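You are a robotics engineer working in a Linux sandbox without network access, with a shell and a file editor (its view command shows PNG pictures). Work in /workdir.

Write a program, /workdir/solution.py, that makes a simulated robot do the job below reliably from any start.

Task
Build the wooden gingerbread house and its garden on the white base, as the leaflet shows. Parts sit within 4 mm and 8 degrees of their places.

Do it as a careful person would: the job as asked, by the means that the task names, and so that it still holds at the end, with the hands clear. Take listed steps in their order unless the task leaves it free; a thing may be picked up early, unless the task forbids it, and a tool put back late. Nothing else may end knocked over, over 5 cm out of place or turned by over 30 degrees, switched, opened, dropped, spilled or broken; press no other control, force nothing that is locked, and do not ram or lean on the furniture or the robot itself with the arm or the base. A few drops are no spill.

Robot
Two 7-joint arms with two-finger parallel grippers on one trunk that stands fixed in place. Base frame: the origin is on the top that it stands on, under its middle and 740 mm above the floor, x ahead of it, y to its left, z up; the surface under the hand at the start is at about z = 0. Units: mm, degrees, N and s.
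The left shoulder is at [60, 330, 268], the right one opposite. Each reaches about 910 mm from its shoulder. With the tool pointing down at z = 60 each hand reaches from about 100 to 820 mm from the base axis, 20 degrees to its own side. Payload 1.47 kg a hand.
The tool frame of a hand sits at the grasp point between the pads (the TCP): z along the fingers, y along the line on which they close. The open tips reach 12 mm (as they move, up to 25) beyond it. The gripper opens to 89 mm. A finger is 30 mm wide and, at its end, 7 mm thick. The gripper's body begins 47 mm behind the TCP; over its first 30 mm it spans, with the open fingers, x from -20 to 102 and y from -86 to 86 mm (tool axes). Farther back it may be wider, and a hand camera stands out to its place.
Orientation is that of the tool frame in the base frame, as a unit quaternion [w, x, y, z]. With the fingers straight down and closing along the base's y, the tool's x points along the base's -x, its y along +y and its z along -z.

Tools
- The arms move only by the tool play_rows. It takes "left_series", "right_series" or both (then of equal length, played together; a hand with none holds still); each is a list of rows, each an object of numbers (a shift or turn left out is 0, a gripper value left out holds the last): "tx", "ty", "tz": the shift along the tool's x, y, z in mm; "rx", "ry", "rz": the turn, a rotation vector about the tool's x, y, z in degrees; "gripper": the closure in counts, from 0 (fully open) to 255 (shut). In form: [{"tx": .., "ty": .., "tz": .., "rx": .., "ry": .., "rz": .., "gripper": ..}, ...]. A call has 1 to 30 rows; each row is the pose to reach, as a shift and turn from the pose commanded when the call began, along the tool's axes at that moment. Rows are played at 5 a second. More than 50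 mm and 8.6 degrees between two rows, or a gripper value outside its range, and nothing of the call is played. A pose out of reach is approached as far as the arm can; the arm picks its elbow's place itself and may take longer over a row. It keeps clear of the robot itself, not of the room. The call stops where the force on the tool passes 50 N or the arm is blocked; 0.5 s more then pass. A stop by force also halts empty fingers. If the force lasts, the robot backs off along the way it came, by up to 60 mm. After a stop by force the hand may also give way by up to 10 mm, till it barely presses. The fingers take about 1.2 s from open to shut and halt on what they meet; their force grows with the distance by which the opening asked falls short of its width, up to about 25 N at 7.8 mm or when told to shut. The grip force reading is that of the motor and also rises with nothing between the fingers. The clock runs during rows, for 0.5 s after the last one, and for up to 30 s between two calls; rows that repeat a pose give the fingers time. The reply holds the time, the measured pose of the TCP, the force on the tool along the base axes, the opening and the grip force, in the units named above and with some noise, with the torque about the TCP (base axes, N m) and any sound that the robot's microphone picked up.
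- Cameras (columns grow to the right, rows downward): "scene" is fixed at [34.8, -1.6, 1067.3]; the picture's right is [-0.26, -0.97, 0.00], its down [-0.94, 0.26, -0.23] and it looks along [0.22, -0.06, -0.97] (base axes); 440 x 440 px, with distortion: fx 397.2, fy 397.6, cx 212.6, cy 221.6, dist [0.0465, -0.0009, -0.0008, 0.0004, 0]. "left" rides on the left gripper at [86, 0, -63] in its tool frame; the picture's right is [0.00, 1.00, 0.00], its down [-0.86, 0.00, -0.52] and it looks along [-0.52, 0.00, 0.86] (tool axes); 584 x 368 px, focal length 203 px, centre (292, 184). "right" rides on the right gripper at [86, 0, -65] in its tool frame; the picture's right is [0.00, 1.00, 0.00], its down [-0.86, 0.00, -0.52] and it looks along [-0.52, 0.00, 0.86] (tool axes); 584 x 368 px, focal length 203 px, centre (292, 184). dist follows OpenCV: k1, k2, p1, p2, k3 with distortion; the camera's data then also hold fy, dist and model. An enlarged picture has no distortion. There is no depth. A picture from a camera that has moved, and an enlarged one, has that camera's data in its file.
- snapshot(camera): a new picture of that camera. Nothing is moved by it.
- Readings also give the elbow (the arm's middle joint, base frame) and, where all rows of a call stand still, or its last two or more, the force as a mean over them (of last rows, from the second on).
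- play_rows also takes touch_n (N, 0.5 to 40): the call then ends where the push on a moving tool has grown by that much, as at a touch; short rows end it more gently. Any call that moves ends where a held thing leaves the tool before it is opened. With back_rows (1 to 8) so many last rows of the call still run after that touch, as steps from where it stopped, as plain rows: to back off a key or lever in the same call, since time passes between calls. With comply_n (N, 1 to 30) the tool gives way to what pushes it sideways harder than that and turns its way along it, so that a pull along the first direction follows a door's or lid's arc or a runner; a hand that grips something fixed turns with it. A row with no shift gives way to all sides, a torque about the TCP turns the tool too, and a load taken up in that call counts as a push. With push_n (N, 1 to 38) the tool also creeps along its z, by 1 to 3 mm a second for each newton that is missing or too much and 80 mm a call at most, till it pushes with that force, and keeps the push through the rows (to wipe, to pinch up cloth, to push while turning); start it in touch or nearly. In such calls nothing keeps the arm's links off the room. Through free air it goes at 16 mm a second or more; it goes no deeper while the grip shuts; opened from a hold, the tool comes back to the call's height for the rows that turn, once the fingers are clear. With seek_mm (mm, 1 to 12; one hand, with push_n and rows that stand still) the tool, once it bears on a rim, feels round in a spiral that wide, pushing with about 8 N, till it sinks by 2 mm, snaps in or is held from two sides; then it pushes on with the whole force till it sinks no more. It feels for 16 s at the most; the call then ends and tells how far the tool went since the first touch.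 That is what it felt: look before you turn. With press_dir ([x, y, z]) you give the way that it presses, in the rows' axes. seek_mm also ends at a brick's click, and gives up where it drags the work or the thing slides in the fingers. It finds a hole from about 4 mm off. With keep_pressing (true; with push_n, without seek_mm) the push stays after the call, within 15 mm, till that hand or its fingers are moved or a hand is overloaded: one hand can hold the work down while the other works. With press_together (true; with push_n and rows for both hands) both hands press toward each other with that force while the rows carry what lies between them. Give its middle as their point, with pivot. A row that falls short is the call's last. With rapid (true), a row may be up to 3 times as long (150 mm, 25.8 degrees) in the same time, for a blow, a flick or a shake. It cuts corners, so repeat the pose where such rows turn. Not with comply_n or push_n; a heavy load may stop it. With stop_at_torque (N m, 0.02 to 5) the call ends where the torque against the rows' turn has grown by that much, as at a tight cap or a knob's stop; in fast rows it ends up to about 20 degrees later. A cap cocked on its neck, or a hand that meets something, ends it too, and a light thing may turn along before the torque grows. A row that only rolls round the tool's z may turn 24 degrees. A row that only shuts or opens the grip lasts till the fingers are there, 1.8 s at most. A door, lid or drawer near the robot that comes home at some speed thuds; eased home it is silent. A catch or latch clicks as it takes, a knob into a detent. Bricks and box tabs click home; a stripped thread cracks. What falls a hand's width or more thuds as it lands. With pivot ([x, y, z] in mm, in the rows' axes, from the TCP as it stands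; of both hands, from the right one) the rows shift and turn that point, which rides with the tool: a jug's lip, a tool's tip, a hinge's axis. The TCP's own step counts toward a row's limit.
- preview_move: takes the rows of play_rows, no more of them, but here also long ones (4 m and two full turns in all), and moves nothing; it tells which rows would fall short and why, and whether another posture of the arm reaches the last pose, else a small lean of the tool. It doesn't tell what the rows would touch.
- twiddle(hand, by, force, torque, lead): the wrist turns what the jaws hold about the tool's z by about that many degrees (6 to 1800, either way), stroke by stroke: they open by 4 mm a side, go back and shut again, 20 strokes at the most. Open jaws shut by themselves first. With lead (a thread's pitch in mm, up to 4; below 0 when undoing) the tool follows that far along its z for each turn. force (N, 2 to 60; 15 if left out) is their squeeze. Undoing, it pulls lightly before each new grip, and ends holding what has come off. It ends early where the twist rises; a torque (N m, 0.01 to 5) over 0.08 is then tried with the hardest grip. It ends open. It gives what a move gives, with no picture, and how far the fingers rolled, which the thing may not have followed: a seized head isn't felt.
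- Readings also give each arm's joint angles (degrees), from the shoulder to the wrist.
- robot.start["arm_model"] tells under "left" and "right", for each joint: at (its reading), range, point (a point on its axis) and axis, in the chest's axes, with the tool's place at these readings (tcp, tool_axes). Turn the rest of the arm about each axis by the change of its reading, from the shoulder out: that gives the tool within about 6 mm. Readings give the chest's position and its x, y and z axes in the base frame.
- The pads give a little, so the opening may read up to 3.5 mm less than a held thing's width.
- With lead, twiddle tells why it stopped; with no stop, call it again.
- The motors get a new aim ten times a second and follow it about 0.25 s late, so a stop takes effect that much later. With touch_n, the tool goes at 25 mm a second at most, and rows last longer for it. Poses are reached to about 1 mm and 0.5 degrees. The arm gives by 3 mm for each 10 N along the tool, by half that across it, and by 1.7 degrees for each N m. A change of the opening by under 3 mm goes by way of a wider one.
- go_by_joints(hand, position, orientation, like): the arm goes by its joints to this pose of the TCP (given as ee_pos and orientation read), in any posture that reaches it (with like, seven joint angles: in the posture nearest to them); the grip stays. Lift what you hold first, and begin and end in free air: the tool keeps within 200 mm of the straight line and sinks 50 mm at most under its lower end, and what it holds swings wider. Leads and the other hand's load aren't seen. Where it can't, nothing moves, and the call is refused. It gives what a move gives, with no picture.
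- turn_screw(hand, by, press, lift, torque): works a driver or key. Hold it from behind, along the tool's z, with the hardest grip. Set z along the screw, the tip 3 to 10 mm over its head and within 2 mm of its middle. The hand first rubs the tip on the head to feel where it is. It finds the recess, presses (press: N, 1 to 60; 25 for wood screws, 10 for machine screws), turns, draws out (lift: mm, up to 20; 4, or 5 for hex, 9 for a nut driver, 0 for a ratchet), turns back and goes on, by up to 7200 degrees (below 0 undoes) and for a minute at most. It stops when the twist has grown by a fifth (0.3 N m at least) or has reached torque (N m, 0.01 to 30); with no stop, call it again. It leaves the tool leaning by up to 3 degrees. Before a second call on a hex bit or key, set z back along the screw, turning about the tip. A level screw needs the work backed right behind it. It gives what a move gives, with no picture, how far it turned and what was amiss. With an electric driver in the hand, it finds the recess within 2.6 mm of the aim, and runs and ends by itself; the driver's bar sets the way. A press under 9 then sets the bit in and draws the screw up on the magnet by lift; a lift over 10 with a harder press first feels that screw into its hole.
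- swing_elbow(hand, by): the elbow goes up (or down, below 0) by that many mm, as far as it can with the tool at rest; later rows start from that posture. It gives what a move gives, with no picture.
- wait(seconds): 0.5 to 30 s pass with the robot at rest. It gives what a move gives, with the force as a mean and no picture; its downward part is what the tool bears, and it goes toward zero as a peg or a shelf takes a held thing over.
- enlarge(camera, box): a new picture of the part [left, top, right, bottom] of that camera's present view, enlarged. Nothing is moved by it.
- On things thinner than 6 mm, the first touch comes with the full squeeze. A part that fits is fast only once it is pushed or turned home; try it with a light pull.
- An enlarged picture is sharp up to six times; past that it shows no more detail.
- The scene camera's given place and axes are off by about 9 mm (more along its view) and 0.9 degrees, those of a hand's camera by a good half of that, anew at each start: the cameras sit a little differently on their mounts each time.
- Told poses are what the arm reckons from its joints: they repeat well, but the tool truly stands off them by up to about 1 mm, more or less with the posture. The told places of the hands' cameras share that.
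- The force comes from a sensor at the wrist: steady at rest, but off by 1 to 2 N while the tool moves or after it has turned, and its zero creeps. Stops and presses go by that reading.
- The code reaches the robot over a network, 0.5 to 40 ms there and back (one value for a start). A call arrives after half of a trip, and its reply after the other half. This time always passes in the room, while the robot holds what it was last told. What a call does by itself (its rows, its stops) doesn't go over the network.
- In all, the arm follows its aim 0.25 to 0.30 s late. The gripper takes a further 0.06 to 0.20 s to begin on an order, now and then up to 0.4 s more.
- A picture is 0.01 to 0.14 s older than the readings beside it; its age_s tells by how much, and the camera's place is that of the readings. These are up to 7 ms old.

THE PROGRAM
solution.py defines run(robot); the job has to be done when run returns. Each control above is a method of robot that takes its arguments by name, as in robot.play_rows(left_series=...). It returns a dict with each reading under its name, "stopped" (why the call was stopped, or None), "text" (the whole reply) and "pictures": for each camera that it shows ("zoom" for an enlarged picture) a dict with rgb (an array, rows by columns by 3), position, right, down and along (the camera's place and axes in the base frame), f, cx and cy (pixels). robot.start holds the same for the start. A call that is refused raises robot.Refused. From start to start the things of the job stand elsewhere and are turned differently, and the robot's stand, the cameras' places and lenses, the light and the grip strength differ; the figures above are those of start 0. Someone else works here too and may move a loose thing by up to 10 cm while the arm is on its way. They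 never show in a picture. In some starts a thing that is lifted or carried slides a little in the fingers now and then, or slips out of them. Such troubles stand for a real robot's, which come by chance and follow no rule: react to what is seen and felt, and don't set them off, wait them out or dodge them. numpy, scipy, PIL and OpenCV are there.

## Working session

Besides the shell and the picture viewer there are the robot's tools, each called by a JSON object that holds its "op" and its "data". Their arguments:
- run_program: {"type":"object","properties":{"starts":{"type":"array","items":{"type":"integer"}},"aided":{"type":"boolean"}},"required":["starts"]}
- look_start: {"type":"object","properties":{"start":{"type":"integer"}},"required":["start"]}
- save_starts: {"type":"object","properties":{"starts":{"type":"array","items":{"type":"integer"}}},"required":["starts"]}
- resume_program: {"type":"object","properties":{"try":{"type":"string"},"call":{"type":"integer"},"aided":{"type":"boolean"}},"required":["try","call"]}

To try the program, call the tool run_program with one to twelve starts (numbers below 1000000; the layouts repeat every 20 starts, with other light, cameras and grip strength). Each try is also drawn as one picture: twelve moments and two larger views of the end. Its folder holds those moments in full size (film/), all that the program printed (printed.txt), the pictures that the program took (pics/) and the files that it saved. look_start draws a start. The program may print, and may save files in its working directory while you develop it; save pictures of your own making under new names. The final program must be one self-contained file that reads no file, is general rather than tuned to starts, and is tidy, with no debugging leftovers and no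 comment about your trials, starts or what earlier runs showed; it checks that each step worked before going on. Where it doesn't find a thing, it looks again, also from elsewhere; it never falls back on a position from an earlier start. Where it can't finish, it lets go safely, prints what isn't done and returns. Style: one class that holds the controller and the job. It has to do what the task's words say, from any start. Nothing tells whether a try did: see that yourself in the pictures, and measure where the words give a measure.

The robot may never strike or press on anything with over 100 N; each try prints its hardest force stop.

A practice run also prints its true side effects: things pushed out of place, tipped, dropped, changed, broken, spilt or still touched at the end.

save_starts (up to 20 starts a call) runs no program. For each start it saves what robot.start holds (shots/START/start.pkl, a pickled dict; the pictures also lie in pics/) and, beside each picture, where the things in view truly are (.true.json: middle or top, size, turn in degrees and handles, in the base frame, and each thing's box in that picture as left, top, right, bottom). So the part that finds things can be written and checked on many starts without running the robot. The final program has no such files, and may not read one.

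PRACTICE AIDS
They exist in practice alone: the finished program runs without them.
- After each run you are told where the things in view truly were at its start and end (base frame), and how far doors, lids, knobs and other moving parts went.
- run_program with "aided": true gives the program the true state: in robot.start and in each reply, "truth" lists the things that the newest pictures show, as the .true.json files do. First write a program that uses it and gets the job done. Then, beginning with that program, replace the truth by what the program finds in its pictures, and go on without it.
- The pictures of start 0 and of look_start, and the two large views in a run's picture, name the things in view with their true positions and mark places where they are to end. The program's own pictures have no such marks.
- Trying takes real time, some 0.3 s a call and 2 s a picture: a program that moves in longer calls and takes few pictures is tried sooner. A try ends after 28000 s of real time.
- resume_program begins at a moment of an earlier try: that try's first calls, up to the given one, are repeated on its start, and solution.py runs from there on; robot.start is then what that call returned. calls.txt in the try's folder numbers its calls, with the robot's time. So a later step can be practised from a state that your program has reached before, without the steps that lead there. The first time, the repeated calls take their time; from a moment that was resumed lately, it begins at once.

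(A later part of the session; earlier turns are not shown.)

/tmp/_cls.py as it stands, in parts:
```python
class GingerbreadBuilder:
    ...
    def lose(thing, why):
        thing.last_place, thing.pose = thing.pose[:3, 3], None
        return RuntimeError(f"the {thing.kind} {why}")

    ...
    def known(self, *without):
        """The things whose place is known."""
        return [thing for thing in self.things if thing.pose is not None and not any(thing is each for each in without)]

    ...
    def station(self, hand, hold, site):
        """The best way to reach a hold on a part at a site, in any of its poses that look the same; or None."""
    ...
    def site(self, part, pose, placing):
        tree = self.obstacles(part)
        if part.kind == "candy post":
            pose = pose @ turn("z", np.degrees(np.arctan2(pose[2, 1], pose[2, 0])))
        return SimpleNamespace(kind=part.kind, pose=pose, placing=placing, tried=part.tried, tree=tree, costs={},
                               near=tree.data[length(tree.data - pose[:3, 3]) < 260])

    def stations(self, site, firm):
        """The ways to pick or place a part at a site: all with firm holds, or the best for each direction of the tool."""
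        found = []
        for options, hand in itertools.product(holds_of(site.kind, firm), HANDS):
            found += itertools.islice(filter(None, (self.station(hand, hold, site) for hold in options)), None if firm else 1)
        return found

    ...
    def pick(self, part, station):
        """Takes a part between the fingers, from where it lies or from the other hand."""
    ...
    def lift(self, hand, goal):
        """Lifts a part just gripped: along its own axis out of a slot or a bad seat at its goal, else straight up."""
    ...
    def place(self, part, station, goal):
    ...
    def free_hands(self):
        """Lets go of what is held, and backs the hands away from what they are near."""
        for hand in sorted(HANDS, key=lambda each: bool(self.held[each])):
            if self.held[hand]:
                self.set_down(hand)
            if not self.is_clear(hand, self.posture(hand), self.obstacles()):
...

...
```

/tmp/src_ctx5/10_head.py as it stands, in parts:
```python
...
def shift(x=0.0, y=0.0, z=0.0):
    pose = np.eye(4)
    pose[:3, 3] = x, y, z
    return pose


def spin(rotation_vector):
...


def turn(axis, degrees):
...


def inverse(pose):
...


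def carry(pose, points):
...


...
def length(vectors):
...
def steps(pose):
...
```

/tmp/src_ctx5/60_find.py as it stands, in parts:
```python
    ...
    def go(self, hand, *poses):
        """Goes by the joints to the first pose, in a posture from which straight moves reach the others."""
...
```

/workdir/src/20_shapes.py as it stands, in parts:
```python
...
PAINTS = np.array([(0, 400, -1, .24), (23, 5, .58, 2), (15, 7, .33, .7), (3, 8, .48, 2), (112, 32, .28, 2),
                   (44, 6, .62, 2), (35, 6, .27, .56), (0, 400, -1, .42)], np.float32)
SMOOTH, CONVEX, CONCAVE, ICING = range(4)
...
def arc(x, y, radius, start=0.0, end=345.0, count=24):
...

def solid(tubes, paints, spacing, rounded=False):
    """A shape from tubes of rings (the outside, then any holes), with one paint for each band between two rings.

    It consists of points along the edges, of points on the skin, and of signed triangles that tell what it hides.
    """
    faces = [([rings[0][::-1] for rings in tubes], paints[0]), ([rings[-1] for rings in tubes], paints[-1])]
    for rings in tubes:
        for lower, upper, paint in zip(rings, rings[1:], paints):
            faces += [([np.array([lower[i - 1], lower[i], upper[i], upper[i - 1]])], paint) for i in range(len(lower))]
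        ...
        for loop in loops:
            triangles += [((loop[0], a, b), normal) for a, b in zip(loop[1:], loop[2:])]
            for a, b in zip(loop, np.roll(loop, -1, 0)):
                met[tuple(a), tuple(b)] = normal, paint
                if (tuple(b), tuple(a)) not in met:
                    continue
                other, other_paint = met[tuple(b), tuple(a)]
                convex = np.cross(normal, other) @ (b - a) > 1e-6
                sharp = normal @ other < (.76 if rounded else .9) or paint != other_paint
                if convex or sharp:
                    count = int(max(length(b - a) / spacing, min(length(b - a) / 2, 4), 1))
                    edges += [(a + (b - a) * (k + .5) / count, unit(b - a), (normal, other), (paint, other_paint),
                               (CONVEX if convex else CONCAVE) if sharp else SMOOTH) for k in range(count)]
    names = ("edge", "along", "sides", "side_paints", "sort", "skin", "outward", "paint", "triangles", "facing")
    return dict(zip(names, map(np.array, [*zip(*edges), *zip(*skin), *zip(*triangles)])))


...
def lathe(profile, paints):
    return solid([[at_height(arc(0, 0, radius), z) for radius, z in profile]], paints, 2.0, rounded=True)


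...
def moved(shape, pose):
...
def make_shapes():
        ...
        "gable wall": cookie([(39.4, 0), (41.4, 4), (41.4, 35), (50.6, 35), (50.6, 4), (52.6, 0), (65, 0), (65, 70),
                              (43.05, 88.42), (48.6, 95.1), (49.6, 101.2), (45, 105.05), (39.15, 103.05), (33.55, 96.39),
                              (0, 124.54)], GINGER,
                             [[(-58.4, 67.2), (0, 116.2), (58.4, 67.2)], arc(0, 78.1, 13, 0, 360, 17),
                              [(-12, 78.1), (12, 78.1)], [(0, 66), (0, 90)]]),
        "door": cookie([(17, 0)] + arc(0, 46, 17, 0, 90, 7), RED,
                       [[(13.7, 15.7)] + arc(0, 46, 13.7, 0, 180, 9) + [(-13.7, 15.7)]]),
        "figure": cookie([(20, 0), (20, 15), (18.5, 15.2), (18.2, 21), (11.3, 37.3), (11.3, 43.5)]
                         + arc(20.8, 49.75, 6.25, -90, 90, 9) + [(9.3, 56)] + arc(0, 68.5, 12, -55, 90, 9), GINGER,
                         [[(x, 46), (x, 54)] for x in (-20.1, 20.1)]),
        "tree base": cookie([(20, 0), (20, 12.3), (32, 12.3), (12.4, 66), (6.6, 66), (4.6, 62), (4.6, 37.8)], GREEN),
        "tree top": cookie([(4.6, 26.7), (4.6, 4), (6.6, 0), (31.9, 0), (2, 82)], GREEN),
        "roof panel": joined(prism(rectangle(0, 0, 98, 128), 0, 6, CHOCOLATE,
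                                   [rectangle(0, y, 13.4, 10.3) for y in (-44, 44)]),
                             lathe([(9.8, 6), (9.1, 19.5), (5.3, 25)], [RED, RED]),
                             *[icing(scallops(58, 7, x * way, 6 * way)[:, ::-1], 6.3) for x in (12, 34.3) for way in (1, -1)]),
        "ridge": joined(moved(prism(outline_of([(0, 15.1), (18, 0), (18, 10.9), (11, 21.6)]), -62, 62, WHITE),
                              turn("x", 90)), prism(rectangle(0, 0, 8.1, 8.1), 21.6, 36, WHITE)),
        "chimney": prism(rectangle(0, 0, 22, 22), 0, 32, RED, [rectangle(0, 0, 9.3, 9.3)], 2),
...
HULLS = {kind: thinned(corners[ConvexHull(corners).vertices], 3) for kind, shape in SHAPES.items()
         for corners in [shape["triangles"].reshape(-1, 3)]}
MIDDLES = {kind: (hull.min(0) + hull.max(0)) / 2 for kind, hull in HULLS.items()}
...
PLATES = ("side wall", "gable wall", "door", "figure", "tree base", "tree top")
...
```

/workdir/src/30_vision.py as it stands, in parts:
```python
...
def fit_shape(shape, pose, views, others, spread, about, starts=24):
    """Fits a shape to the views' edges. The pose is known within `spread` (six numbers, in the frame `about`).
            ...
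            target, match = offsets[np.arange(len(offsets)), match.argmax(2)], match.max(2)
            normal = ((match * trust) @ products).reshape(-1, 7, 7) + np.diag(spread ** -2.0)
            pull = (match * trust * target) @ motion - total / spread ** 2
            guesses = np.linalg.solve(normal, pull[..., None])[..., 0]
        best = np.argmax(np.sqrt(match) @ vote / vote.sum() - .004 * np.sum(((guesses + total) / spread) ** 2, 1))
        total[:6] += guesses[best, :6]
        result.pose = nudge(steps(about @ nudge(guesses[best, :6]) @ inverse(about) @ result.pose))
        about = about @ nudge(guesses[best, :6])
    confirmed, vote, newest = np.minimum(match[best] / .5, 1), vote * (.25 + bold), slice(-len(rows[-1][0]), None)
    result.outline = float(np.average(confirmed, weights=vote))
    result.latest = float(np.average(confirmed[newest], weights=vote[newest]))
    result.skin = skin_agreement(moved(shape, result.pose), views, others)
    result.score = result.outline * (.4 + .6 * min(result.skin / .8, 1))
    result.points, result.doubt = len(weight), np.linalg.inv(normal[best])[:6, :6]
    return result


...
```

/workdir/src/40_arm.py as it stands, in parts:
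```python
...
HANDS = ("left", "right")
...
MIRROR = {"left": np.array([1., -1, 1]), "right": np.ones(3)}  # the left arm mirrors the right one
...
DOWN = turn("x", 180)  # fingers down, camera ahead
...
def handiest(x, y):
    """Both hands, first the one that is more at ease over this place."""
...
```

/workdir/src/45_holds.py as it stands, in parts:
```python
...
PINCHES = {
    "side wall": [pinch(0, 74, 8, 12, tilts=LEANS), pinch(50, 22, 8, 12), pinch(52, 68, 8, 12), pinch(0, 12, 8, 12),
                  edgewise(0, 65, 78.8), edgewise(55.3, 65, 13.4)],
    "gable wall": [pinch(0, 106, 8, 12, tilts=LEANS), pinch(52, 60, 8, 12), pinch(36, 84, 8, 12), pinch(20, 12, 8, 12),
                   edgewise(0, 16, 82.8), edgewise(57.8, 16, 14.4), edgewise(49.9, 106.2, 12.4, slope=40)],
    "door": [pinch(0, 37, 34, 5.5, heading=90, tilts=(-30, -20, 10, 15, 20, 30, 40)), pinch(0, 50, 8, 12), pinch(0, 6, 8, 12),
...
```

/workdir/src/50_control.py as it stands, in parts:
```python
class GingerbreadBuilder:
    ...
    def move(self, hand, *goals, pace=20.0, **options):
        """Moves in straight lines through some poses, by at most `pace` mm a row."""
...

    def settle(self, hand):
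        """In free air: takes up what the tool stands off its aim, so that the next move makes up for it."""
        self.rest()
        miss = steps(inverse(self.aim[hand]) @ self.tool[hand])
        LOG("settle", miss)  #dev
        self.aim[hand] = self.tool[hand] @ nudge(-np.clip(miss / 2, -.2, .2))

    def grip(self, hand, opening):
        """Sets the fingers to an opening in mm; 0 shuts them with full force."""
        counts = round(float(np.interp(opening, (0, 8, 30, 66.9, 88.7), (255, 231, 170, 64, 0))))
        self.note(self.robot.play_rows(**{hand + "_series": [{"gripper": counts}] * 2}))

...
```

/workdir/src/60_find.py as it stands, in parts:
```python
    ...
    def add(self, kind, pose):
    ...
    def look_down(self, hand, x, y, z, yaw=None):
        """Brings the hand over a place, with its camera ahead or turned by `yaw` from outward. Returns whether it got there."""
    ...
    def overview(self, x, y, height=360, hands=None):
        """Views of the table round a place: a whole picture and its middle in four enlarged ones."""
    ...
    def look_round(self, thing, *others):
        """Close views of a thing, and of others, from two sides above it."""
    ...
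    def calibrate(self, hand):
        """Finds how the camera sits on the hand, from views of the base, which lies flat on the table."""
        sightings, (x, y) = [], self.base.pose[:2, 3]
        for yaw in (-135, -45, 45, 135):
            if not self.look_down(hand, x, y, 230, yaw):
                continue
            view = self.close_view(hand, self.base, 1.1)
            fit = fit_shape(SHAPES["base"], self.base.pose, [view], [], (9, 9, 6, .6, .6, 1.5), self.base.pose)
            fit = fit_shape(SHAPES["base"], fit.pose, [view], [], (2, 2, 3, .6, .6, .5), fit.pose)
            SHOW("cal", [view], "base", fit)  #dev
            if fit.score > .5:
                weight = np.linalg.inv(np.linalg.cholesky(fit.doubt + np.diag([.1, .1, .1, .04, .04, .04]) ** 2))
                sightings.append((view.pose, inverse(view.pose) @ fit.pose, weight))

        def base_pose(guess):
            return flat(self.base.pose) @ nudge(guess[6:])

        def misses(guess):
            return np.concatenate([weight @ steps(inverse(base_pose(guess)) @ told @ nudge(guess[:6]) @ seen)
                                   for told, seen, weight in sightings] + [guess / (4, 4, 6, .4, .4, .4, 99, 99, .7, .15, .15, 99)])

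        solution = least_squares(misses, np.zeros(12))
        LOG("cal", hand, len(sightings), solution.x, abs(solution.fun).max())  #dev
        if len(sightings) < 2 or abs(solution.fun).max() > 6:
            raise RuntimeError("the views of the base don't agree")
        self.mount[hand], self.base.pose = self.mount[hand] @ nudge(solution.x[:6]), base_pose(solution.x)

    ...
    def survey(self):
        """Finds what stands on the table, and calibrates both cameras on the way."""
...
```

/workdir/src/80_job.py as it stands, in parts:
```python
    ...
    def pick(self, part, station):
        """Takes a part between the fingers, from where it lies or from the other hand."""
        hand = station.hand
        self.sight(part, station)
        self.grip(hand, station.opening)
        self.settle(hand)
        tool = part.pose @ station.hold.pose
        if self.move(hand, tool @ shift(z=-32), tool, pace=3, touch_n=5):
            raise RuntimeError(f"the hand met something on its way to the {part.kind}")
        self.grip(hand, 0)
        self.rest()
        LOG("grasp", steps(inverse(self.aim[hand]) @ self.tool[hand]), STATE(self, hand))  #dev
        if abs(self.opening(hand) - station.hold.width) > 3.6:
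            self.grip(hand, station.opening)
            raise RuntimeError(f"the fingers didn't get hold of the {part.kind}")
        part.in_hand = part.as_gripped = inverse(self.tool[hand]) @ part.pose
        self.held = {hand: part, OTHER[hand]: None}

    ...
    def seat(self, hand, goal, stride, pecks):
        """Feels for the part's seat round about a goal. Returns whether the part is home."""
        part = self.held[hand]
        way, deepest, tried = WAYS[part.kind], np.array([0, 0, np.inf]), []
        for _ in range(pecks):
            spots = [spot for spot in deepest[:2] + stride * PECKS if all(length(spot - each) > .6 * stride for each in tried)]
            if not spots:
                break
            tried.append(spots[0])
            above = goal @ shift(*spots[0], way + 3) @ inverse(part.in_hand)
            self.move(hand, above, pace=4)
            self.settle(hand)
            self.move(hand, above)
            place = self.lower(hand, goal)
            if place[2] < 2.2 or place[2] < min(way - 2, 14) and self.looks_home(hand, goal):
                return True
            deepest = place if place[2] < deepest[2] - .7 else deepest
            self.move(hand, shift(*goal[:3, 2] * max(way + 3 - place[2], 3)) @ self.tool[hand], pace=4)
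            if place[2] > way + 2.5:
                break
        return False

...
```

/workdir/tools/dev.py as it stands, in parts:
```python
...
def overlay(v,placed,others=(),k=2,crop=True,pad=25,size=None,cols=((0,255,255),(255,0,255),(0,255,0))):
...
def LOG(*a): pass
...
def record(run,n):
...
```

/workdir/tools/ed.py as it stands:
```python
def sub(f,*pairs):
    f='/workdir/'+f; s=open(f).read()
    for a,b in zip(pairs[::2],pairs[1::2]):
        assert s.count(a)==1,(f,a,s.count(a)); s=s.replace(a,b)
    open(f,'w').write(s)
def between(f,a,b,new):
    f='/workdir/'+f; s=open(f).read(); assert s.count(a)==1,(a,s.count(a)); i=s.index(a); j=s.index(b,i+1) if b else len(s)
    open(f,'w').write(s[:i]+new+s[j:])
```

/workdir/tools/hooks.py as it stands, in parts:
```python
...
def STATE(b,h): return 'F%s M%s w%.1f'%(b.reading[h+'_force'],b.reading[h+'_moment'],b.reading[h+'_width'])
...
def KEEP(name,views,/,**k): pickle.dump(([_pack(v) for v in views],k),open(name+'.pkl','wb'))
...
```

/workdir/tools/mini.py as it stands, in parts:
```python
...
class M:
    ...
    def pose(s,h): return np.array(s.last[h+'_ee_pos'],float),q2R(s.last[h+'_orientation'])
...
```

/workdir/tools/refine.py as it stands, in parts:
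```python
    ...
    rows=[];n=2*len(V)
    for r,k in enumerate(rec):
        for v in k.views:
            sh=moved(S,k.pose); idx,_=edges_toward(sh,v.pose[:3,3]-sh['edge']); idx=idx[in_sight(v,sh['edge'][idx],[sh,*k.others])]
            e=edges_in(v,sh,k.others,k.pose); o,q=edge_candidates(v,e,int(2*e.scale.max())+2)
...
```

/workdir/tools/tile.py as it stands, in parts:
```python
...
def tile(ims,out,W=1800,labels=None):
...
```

View /workdir/v/a.png

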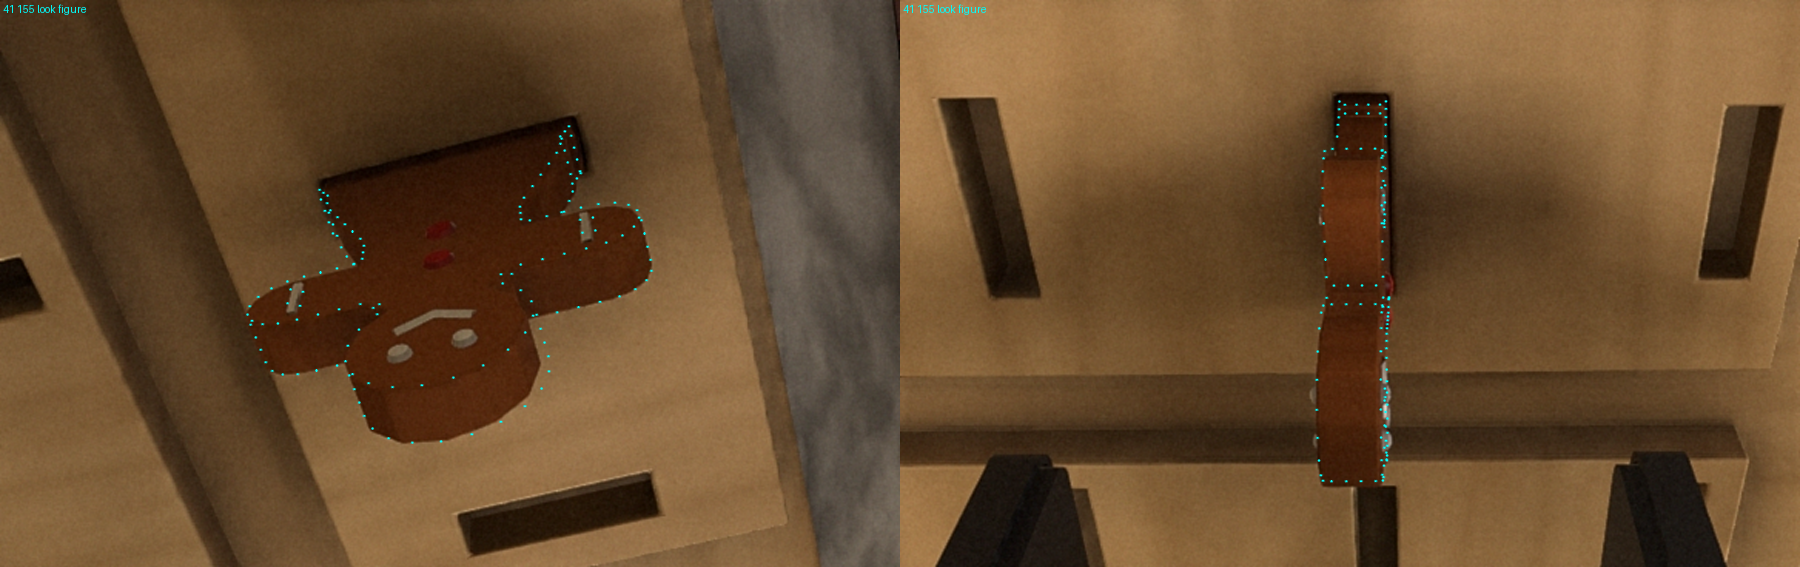

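```bash
cd /workdir; python3 - <<'E'
exec(open('tools/ed.py').read())
sub('src/20_shapes.py','arc(20.8, 49.75, 6.25, -90, 90, 9) + [(9.3, 56)] + arc(0, 68.5, 12, -55, 90, 9)','arc(20.4, 49.75, 6.25, -90, 90, 6) + [(9.3, 56)] + arc(0, 68.6, 11.8, -54, 90, 5)',
'(44, 6, .62, 2)','(41, 7, .64, 2)')
between('src/50_control.py','    def settle(','    def grip(','')
sub('src/80_job.py','''        self.grip(hand, station.opening)
        self.settle(hand)
''','''        self.grip(hand, station.opening)
''','''            above = goal @ shift(*spots[0], way + 3) @ inverse(part.in_hand)
            self.move(hand, above, pace=4)
            self.settle(hand)
            self.move(hand, above)
''','''            self.move(hand, goal @ shift(*spots[0], way + 4) @ inverse(part.in_hand), pace=4)
''')
sub('src/30_vision.py','''    confirmed, vote, newest = np.minimum(match[best] / .5, 1), vote''','''    miss = (offsets - (motion @ guesses[best])[:, None]) / np.hypot(.55, .35 * scale)[:, None]
    confirmed = np.minimum(2 * quality * np.exp(-.5 * np.minimum(miss ** 2, 60)), 1).max(1)
    vote, newest = vote''')
sub('tools/refine.py','    for r,k in enumerate(rec):\n','    for r,k in enumerate(rec):\n        f=fit_shape(S,k.pose,k.views,k.others,(1.5,)*6,k.pose,60); k.pose=f.pose; print("%.2f"%f.score,end=" ")\n')
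E
python3 tools/refine.py figure;  python3 - <<'E'
exec(open('/workdir/tools/dev.py').read())
ims=[]
for run,n in (('027_start41',155),('027_start30',153)):
    k=record(run,n); f=fit_shape(k.shape,k.pose,k.views,k.others,(1.5,)*6,k.pose,60); print(steps(inverse(k.pose)@f.pose))
    for v in k.views[::2]: v.raw=(255*(v.raw/255)**.6).astype(np.uint8); ims.append(overlay(v,[moved(k.shape,f.pose)],k.others,size=520,pad=12))
tile(ims,'v/a.png')
E
```

```text
0.80 0.80 figure 2 (20.0,15.0)+0.0+0.3 (18.5,15.2)+0.4-0.6 (18.2,21.0)+0.1-0.2 (11.3,37.3)+0.3+0.1 (11.3,43.5)+0.2+0.0 (24.1,44.7)+0.4-0.3 (26.3,47.8)+0.0+0.4 (26.3,51.7)+0.9-0.8 (24.1,54.8)-0.2+0.4 (9.3,56.0)-0.0+0.3 (20.4,56.0)-0.0-0.4 (11.2,65.0)+0.2+0.2 (11.2,72.2)-0.4+0.2 (6.9,78.1)-0.3+0.6
[ 0.36 -0.14  0.51 -0.18 -0.77  0.3 ]
[-0.14  0.44  0.32  0.43  0.61 -0.22]
```

View /workdir/v/a.png

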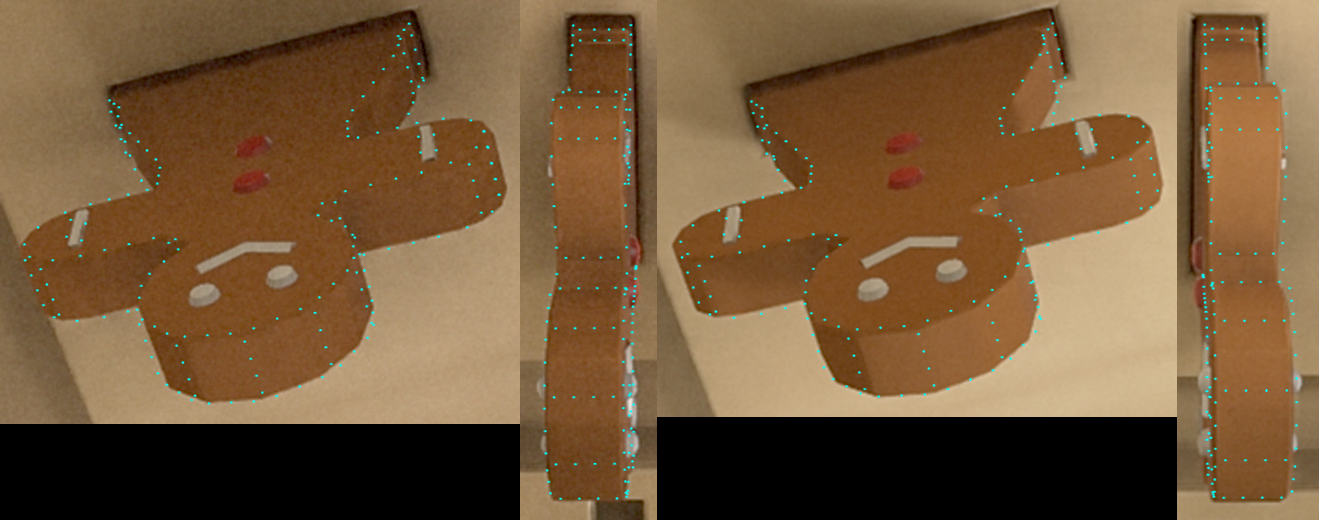

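```bash
cd /workdir; python3 - <<'E'
exec(open('tools/ed.py').read())
sub('src/20_shapes.py','arc(20.4, 49.75, 6.25, -90, 90, 6) + [(9.3, 56)] + arc(0, 68.6, 11.8, -54, 90, 5)','arc(20.8, 49.8, 6.2, -90, 90, 7) + [(9.3, 56)] + arc(0, 68.7, 11.6, -55, 90, 9)',
', rounded=False','',', rounded=True','','(.76 if rounded else .9)','.76','(20, 12.3), (32, 12.3)','(20, 12.2), (32, 12.2)')
sub('src/60_find.py','''            if not self.look_down(hand, x, y, 230, yaw):
''','''            if not any(self.look_down(hand, *place[:2], 240, yaw) for place in places):
''','''        sightings, (x, y) = [], self.base.pose[:2, 3]
''','''        sightings, middle = [], self.base.pose[:3, 3]
        places = [middle + share * ((380, -200, 0) * MIRROR[hand] - middle) for share in (0, .2, .4)]
''')
E
python3 tools/refine.py figure
cat > tools/drops.py <<'E'
def experiment(b):
    b.survey(); rng=np.random.default_rng(int(abs(b.tool['left'][0,3]*100+b.base.pose[1,3]*100)))
    kinds=list(PINCHES); rng.shuffle(kinds)
    for n,kind in enumerate(kinds):
        try:
            part=[t for t in b.things if t.kind==kind and t.pose is not None][rng.integers(0,1+(kind in PLATES[:2]))]
            st=min(b.stations(b.site(part,part.pose,False),True),key=cost_of); h=st.hand
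            b.pick(part,st); b.lift(h,shift(z=-500))
            to=b.base.pose[:3,3]-part.pose[:3,3]; f=rng.uniform(.03,1)**1.5; up=np.clip(f*300,0,1)*rng.uniform(20,70)+(60 if kind in PLATES and f>.1 else 0)
            b.move(h,shift(z=up)@b.aim[h],shift(*to[:2]*f,up)@b.aim[h]@spin(rng.normal(size=3)*(6,6,25)*min(3*f,1)))
            b.held[h]=None; b.lose(part,''); b.grip(h,60); b.robot.wait(seconds=1)
            V=[b.overview(np.clip(part.last_place[0]+a,240,420),part.last_place[1],300) for a in (20,)]
            T=b.robot.snapshot(camera=V[0][0].hand)['truth']
            name={'door':'toy door','figure':'cookie figure','ridge':'icing ridge'}.get(kind,kind)
            c=[np.array(t['centre']) for t in T if t['name']==name and all(length(carry(o.pose,MIDDLES[kind])-t['centre'])>15 for o in b.known() if o.kind==kind)]
            close=b.look_round(SimpleNamespace(kind='gable wall' if length(HULLS[kind]-MIDDLES[kind]).max()>45 else 'tree base',pose=shift(*c[0])@turn('x',45)@shift(z=-45))) if c else []
            KEEP('drop%d'%n,V[0]+close,kind=kind,things=b.things,last=part.last_place,truth=T,centre=c and c[0])
            LOG('NOTE drop',kind,f,c)
            if c:
                b.add('tray' if 0 else 'chimney',shift(*c[0][:2],max(2*c[0][2]-32,0))).fake=(kind,n)
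        except Exception as e: LOG('FAIL',kind,e); b.held=dict.fromkeys(HANDS); b.grip('left',60); b.grip('right',60); b.free_hands()
    P=b.base.pose@shift(86,50,40)@DOWN
    for h in handiest(*P[:2,3])[:1]:
        b.grip(h,0); P=shift(*(b.base.pose@shift(50,0,22+27))[:3,3])@DOWN; b.go(h,shift(z=80)@P,P); b.move(h,P,shift(z=-12)@P,pace=4)
        b.move(h,shift(x=15)@b.aim[h],pace=2); LOG('NOTE rub',STATE(b,h)); b.move(h,shift(z=100)@b.aim[h])
E
tools/build.sh dev "" tools/drops.py
```

```text
0.85 0.81 figure 2 (20.0,15.0)+0.1+0.4 (18.5,15.2)+0.4-0.6 (18.2,21.0)+0.0-0.3 (11.3,37.3)+0.3+0.1 (27.0,49.8)+0.5-0.1 (26.2,52.9)+0.2+0.9 (23.9,55.2)-0.4-0.2 (9.3,56.0)+0.0+0.3 (11.1,72.2)-0.2-0.2 (9.4,75.5)+0.4+0.1 (6.9,78.1)-0.4-0.2
```

{"op": "run_program", "data": {"starts": [3,4,6,11], "aided": true}}

```text
start 3: the program ran to its end; ended at 509 s after 430 calls; force stops 0; side effects: none; picture: runs/028_start3/film.png
truly, at the start (base frame, mm): snow base middle [333.0, 22.0, 11.0], turned -89.0 degrees; side wall middle [332.0, 370.0, 54.0], turned -89.0 degrees; side wall middle [264.0, 369.0, 54.0], turned -89.0 degrees; gable wall middle [468.0, 371.0, 72.0], turned -89.0 degrees; gable wall middle [400.0, 370.0, 72.0], turned -89.0 degrees; roof panel middle [156.0, -181.0, 13.0], turned 9.0 degrees; roof panel middle [425.0, -192.0, 33.0], turned -90.0 degrees; icing ridge middle [322.0, -369.0, 29.0], turned 9.0 degrees; chimney middle [425.0, -313.0, 26.0], turned 143.0 degrees; toy door middle [266.0, 232.0, 42.0], turned -89.0 degrees; tree base middle [402.0, 233.0, 43.0], turned -89.0 degrees; tree top middle [470.0, 234.0, 51.0], turned -89.0 degrees; cookie figure middle [334.0, 233.0, 50.0], turned -89.0 degrees; candy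 post middle [524.0, -240.0, 30.0], turned -24.0 degrees; candy post middle [465.0, -269.0, 40.0], turned -22.0 degrees; gingerbread house leaflet middle [630.0, 30.0, 133.0], turned -90.0 degrees
truly, at the end (base frame, mm): snow base middle [334.0, 22.0, 11.0], turned -89.0 degrees; side wall middle [331.0, 364.0, 60.0], turned -90.0 degrees; side wall middle [264.0, 369.0, 54.0], turned -89.0 degrees; gable wall middle [477.0, 371.0, 72.0], turned -89.0 degrees; gable wall middle [437.0, 371.0, 67.0], turned -89.0 degrees; roof panel middle [156.0, -181.0, 13.0], turned 9.0 degrees; roof panel middle [380.0, -39.0, 35.0], turned -116.0 degrees; icing ridge middle [341.0, -316.0, 29.0], turned 4.0 degrees; chimney middle [428.0, -326.0, 26.0], turned 146.0 degrees; toy door middle [285.0, 129.0, 39.0], turned 66.0 degrees; tree base middle [386.0, 107.0, 45.0], turned 84.0 degrees; tree top middle [472.0, 134.0, 4.0], turned 166.0 degrees; cookie figure middle [353.0, 154.0, 24.0], turned 15.0 degrees; candy post middle [382.0, -129.0, 14.0], turned -13.0 degrees; candy post middle [465.0, -269.0, 40.0], turned -22.0 degrees; roof board middle [355.0, -260.0, 11.0], turned -90.0 degrees

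start 4: the program ran to its end; ended at 514 s after 429 calls; force stops 0; side effects: none; picture: runs/028_start4/film.png
truly, at the start (base frame, mm): snow base middle [284.0, 24.0, 11.0], turned 0.0 degrees; side wall middle [320.0, 367.0, 54.0], turned -91.0 degrees; side wall middle [252.0, 369.0, 54.0], turned -91.0 degrees; gable wall middle [456.0, 363.0, 72.0], turned -91.0 degrees; gable wall middle [388.0, 365.0, 72.0], turned -91.0 degrees; roof panel middle [180.0, -191.0, 19.0], turned 33.0 degrees; roof panel middle [450.0, -398.0, 22.0], turned 103.0 degrees; icing ridge middle [509.0, -250.0, 27.0], turned -91.0 degrees; chimney middle [196.0, -324.0, 16.0], turned -179.0 degrees; toy door middle [248.0, 232.0, 42.0], turned -91.0 degrees; tree base middle [384.0, 228.0, 43.0], turned -91.0 degrees; tree top middle [452.0, 226.0, 51.0], turned -91.0 degrees; cookie figure middle [316.0, 230.0, 50.0], turned -91.0 degrees; candy post middle [486.0, -93.0, 30.0], turned -108.0 degrees; candy post middle [444.0, -73.0, 30.0], turned 152.0 degrees; gingerbread house leaflet middle [630.0, 30.0, 133.0], turned -90.0 degrees
truly, at the end (base frame, mm): snow base middle [284.0, 24.0, 11.0], turned 0.0 degrees; side wall middle [314.0, 367.0, 54.0], turned -91.0 degrees; side wall middle [252.0, 348.0, 61.0], turned -91.0 degrees; gable wall middle [456.0, 363.0, 72.0], turned -91.0 degrees; gable wall middle [345.0, 336.0, 68.0], turned -93.0 degrees; roof panel middle [241.0, -72.0, 43.0], turned 72.0 degrees; roof panel middle [450.0, -398.0, 22.0], turned 103.0 degrees; icing ridge middle [408.0, -119.0, 17.0], turned 85.0 degrees; chimney middle [233.0, -145.0, 26.0], turned 166.0 degrees; toy door middle [252.0, -67.0, 26.0],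 turned -132.0 degrees; tree base middle [425.0, 228.0, 26.0], turned -86.0 degrees; tree top middle [320.0, 69.0, 26.0], turned 100.0 degrees; cookie figure middle [341.0, 230.0, 26.0], turned -64.0 degrees; candy post middle [495.0, -75.0, 9.0], turned -174.0 degrees; candy post middle [509.0, -47.0, 14.0], turned -60.0 degrees; roof board middle [355.0, -260.0, 11.0], turned -90.0 degrees

start 6: the program ran to its end; ended at 516 s after 421 calls; force stops 2, the hardest at 58 N; side effects: none; picture: runs/028_start6/film.png
truly, at the start (base frame, mm): snow base middle [336.0, 26.0, 11.0], turned -89.0 degrees; side wall middle [328.0, 365.0, 54.0], turned -86.0 degrees; side wall middle [260.0, 360.0, 54.0], turned -86.0 degrees; gable wall middle [463.0, 376.0, 72.0], turned -86.0 degrees; gable wall middle [396.0, 370.0, 72.0], turned -86.0 degrees; roof panel middle [190.0, -215.0, 20.0], turned -59.0 degrees; roof panel middle [421.0, -208.0, 33.0], turned -88.0 degrees; icing ridge middle [500.0, -396.0, 27.0], turned -159.0 degrees; chimney middle [285.0, -447.0, 16.0], turned 88.0 degrees; toy door middle [271.0, 223.0, 42.0], turned -86.0 degrees; tree base middle [406.0, 234.0, 43.0], turned -86.0 degrees; tree top middle [474.0, 239.0, 51.0], turned -86.0 degrees; cookie figure middle [339.0, 228.0, 50.0], turned -86.0 degrees; candy post middle [183.0, -68.0, 30.0], turned 119.0 degrees; candy post middle [343.0, -306.0, 40.0], turned -165.0 degrees; wall board middle [366.0, 316.0, 11.0], turned -86.0 degrees
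truly, at the end (base frame, mm): snow base middle [336.0, 26.0, 11.0], turned -89.0 degrees; side wall middle [328.0, 365.0, 54.0], turned -86.0 degrees; side wall middle [205.0, 288.0, 17.0], turned -52.0 degrees; gable wall middle [447.0, 332.0, 84.0], turned -83.0 degrees; gable wall middle [396.0, 370.0, 72.0], turned -86.0 degrees; roof panel middle [190.0, -215.0, 20.0], turned -59.0 degrees; roof panel middle [397.0, -133.0, 43.0], turned -88.0 degrees; icing ridge middle [384.0, -41.0, 41.0], turned -153.0 degrees; chimney middle [330.0, -63.0, 38.0], turned 118.0 degrees; toy door middle [282.0, 173.0, 39.0], turned 103.0 degrees; tree base middle [382.0, 280.0, 26.0], turned 115.0 degrees; tree top middle [320.0, 100.0, 26.0], turned -92.0 degrees; cookie figure middle [344.0, 152.0, 40.0], turned -116.0 degrees; candy post middle [248.0, -1.0, 31.0], turned 174.0 degrees; candy post middle [343.0, -306.0, 40.0], turned -165.0 degrees; wall board middle [366.0, 316.0, 11.0], turned -86.0 degrees

start 11: the program ran to its end; ended at 525 s after 433 calls; force stops 0; side effects: none; picture: runs/028_start11/film.png
truly, at the start (base frame, mm): snow base middle [328.0, 39.0, 11.0], turned -91.0 degrees; side wall middle [330.0, 368.0, 54.0], turned -90.0 degrees; side wall middle [262.0, 367.0, 54.0], turned -90.0 degrees; gable wall middle [466.0, 369.0, 72.0], turned -90.0 degrees; gable wall middle [398.0, 368.0, 72.0], turned -90.0 degrees; roof panel middle [285.0, -192.0, 33.0], turned -90.0 degrees; roof panel middle [425.0, -192.0, 33.0], turned -90.0 degrees; icing ridge middle [411.0, -334.0, 29.0], turned -2.0 degrees; chimney middle [488.0, -314.0, 26.0], turned -173.0 degrees; toy door middle [263.0, 230.0, 42.0], turned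 -90.0 degrees; tree base middle [399.0, 231.0, 43.0], turned -90.0 degrees; tree top middle [467.0, 232.0, 51.0], turned -90.0 degrees; cookie figure middle [331.0, 231.0, 50.0], turned -90.0 degrees; candy post middle [207.0, -288.0, 30.0], turned -172.0 degrees; candy post middle [191.0, -121.0, 30.0], turned 19.0 degrees; gingerbread house leaflet middle [621.0, 16.0, 133.0], turned -89.0 degrees
truly, at the end (base frame, mm): snow base middle [328.0, 39.0, 11.0], turned -91.0 degrees; side wall middle [330.0, 368.0, 54.0], turned -90.0 degrees; side wall middle [268.0, 359.0, 60.0], turned -89.0 degrees; gable wall middle [457.0, 369.0, 72.0], turned -90.0 degrees; gable wall middle [398.0, 369.0, 72.0], turned -90.0 degrees; roof panel middle [285.0, -193.0, 34.0], turned -89.0 degrees; roof panel middle [402.0, -137.0, 31.0], turned -81.0 degrees; icing ridge middle [370.0, -119.0, 50.0], turned -1.0 degrees; chimney middle [405.0, -100.0, 30.0], turned -159.0 degrees; toy door middle [256.0, 182.0, 39.0], turned 90.0 degrees; tree base middle [345.0, 113.0, 26.0], turned 12.0 degrees; tree top middle [424.0, 302.0, 26.0], turned 162.0 degrees; cookie figure middle [294.0, 181.0, 42.0], turned 90.0 degrees; candy post middle [207.0, -288.0, 30.0], turned -172.0 degrees; candy post middle [218.0, -93.0, 30.0], turned 7.0 degrees; wall board middle [364.0, 316.0, 11.0], turned -90.0 degrees
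```

```bash
cd /workdir && wc -l src/* tools/* && ls runs | tail -20
```

```text
    77 src/10_head.py
   223 src/20_shapes.py
   247 src/30_vision.py
   120 src/40_arm.py
    74 src/45_holds.py
   251 src/50_control.py
   166 src/60_find.py
    95 src/70_plan.py
   274 src/80_job.py
     2 src/90_run.py
    13 tools/brief.sh
     6 tools/build.sh
    34 tools/collect.py
   102 tools/dev.py
    25 tools/drops.py
     8 tools/ed.py
    22 tools/faceon.py
    48 tools/hooks.py
    72 tools/mini.py
    11 tools/mont.py
     5 tools/par.sh
    21 tools/rect.py
    29 tools/refine.py
     8 tools/show.py
    17 tools/t_find.py
    15 tools/t_plan.py
    16 tools/tile.py
  1981 total
024_start45
024_start47
024_start48
024_start49
024_start52
024_start54
024_start55
024_start56
024_start58
024_start59
025_start2
026_start3
027_start22
027_start29
027_start30
027_start41
028_start11
028_start3
028_start4
028_start6
```

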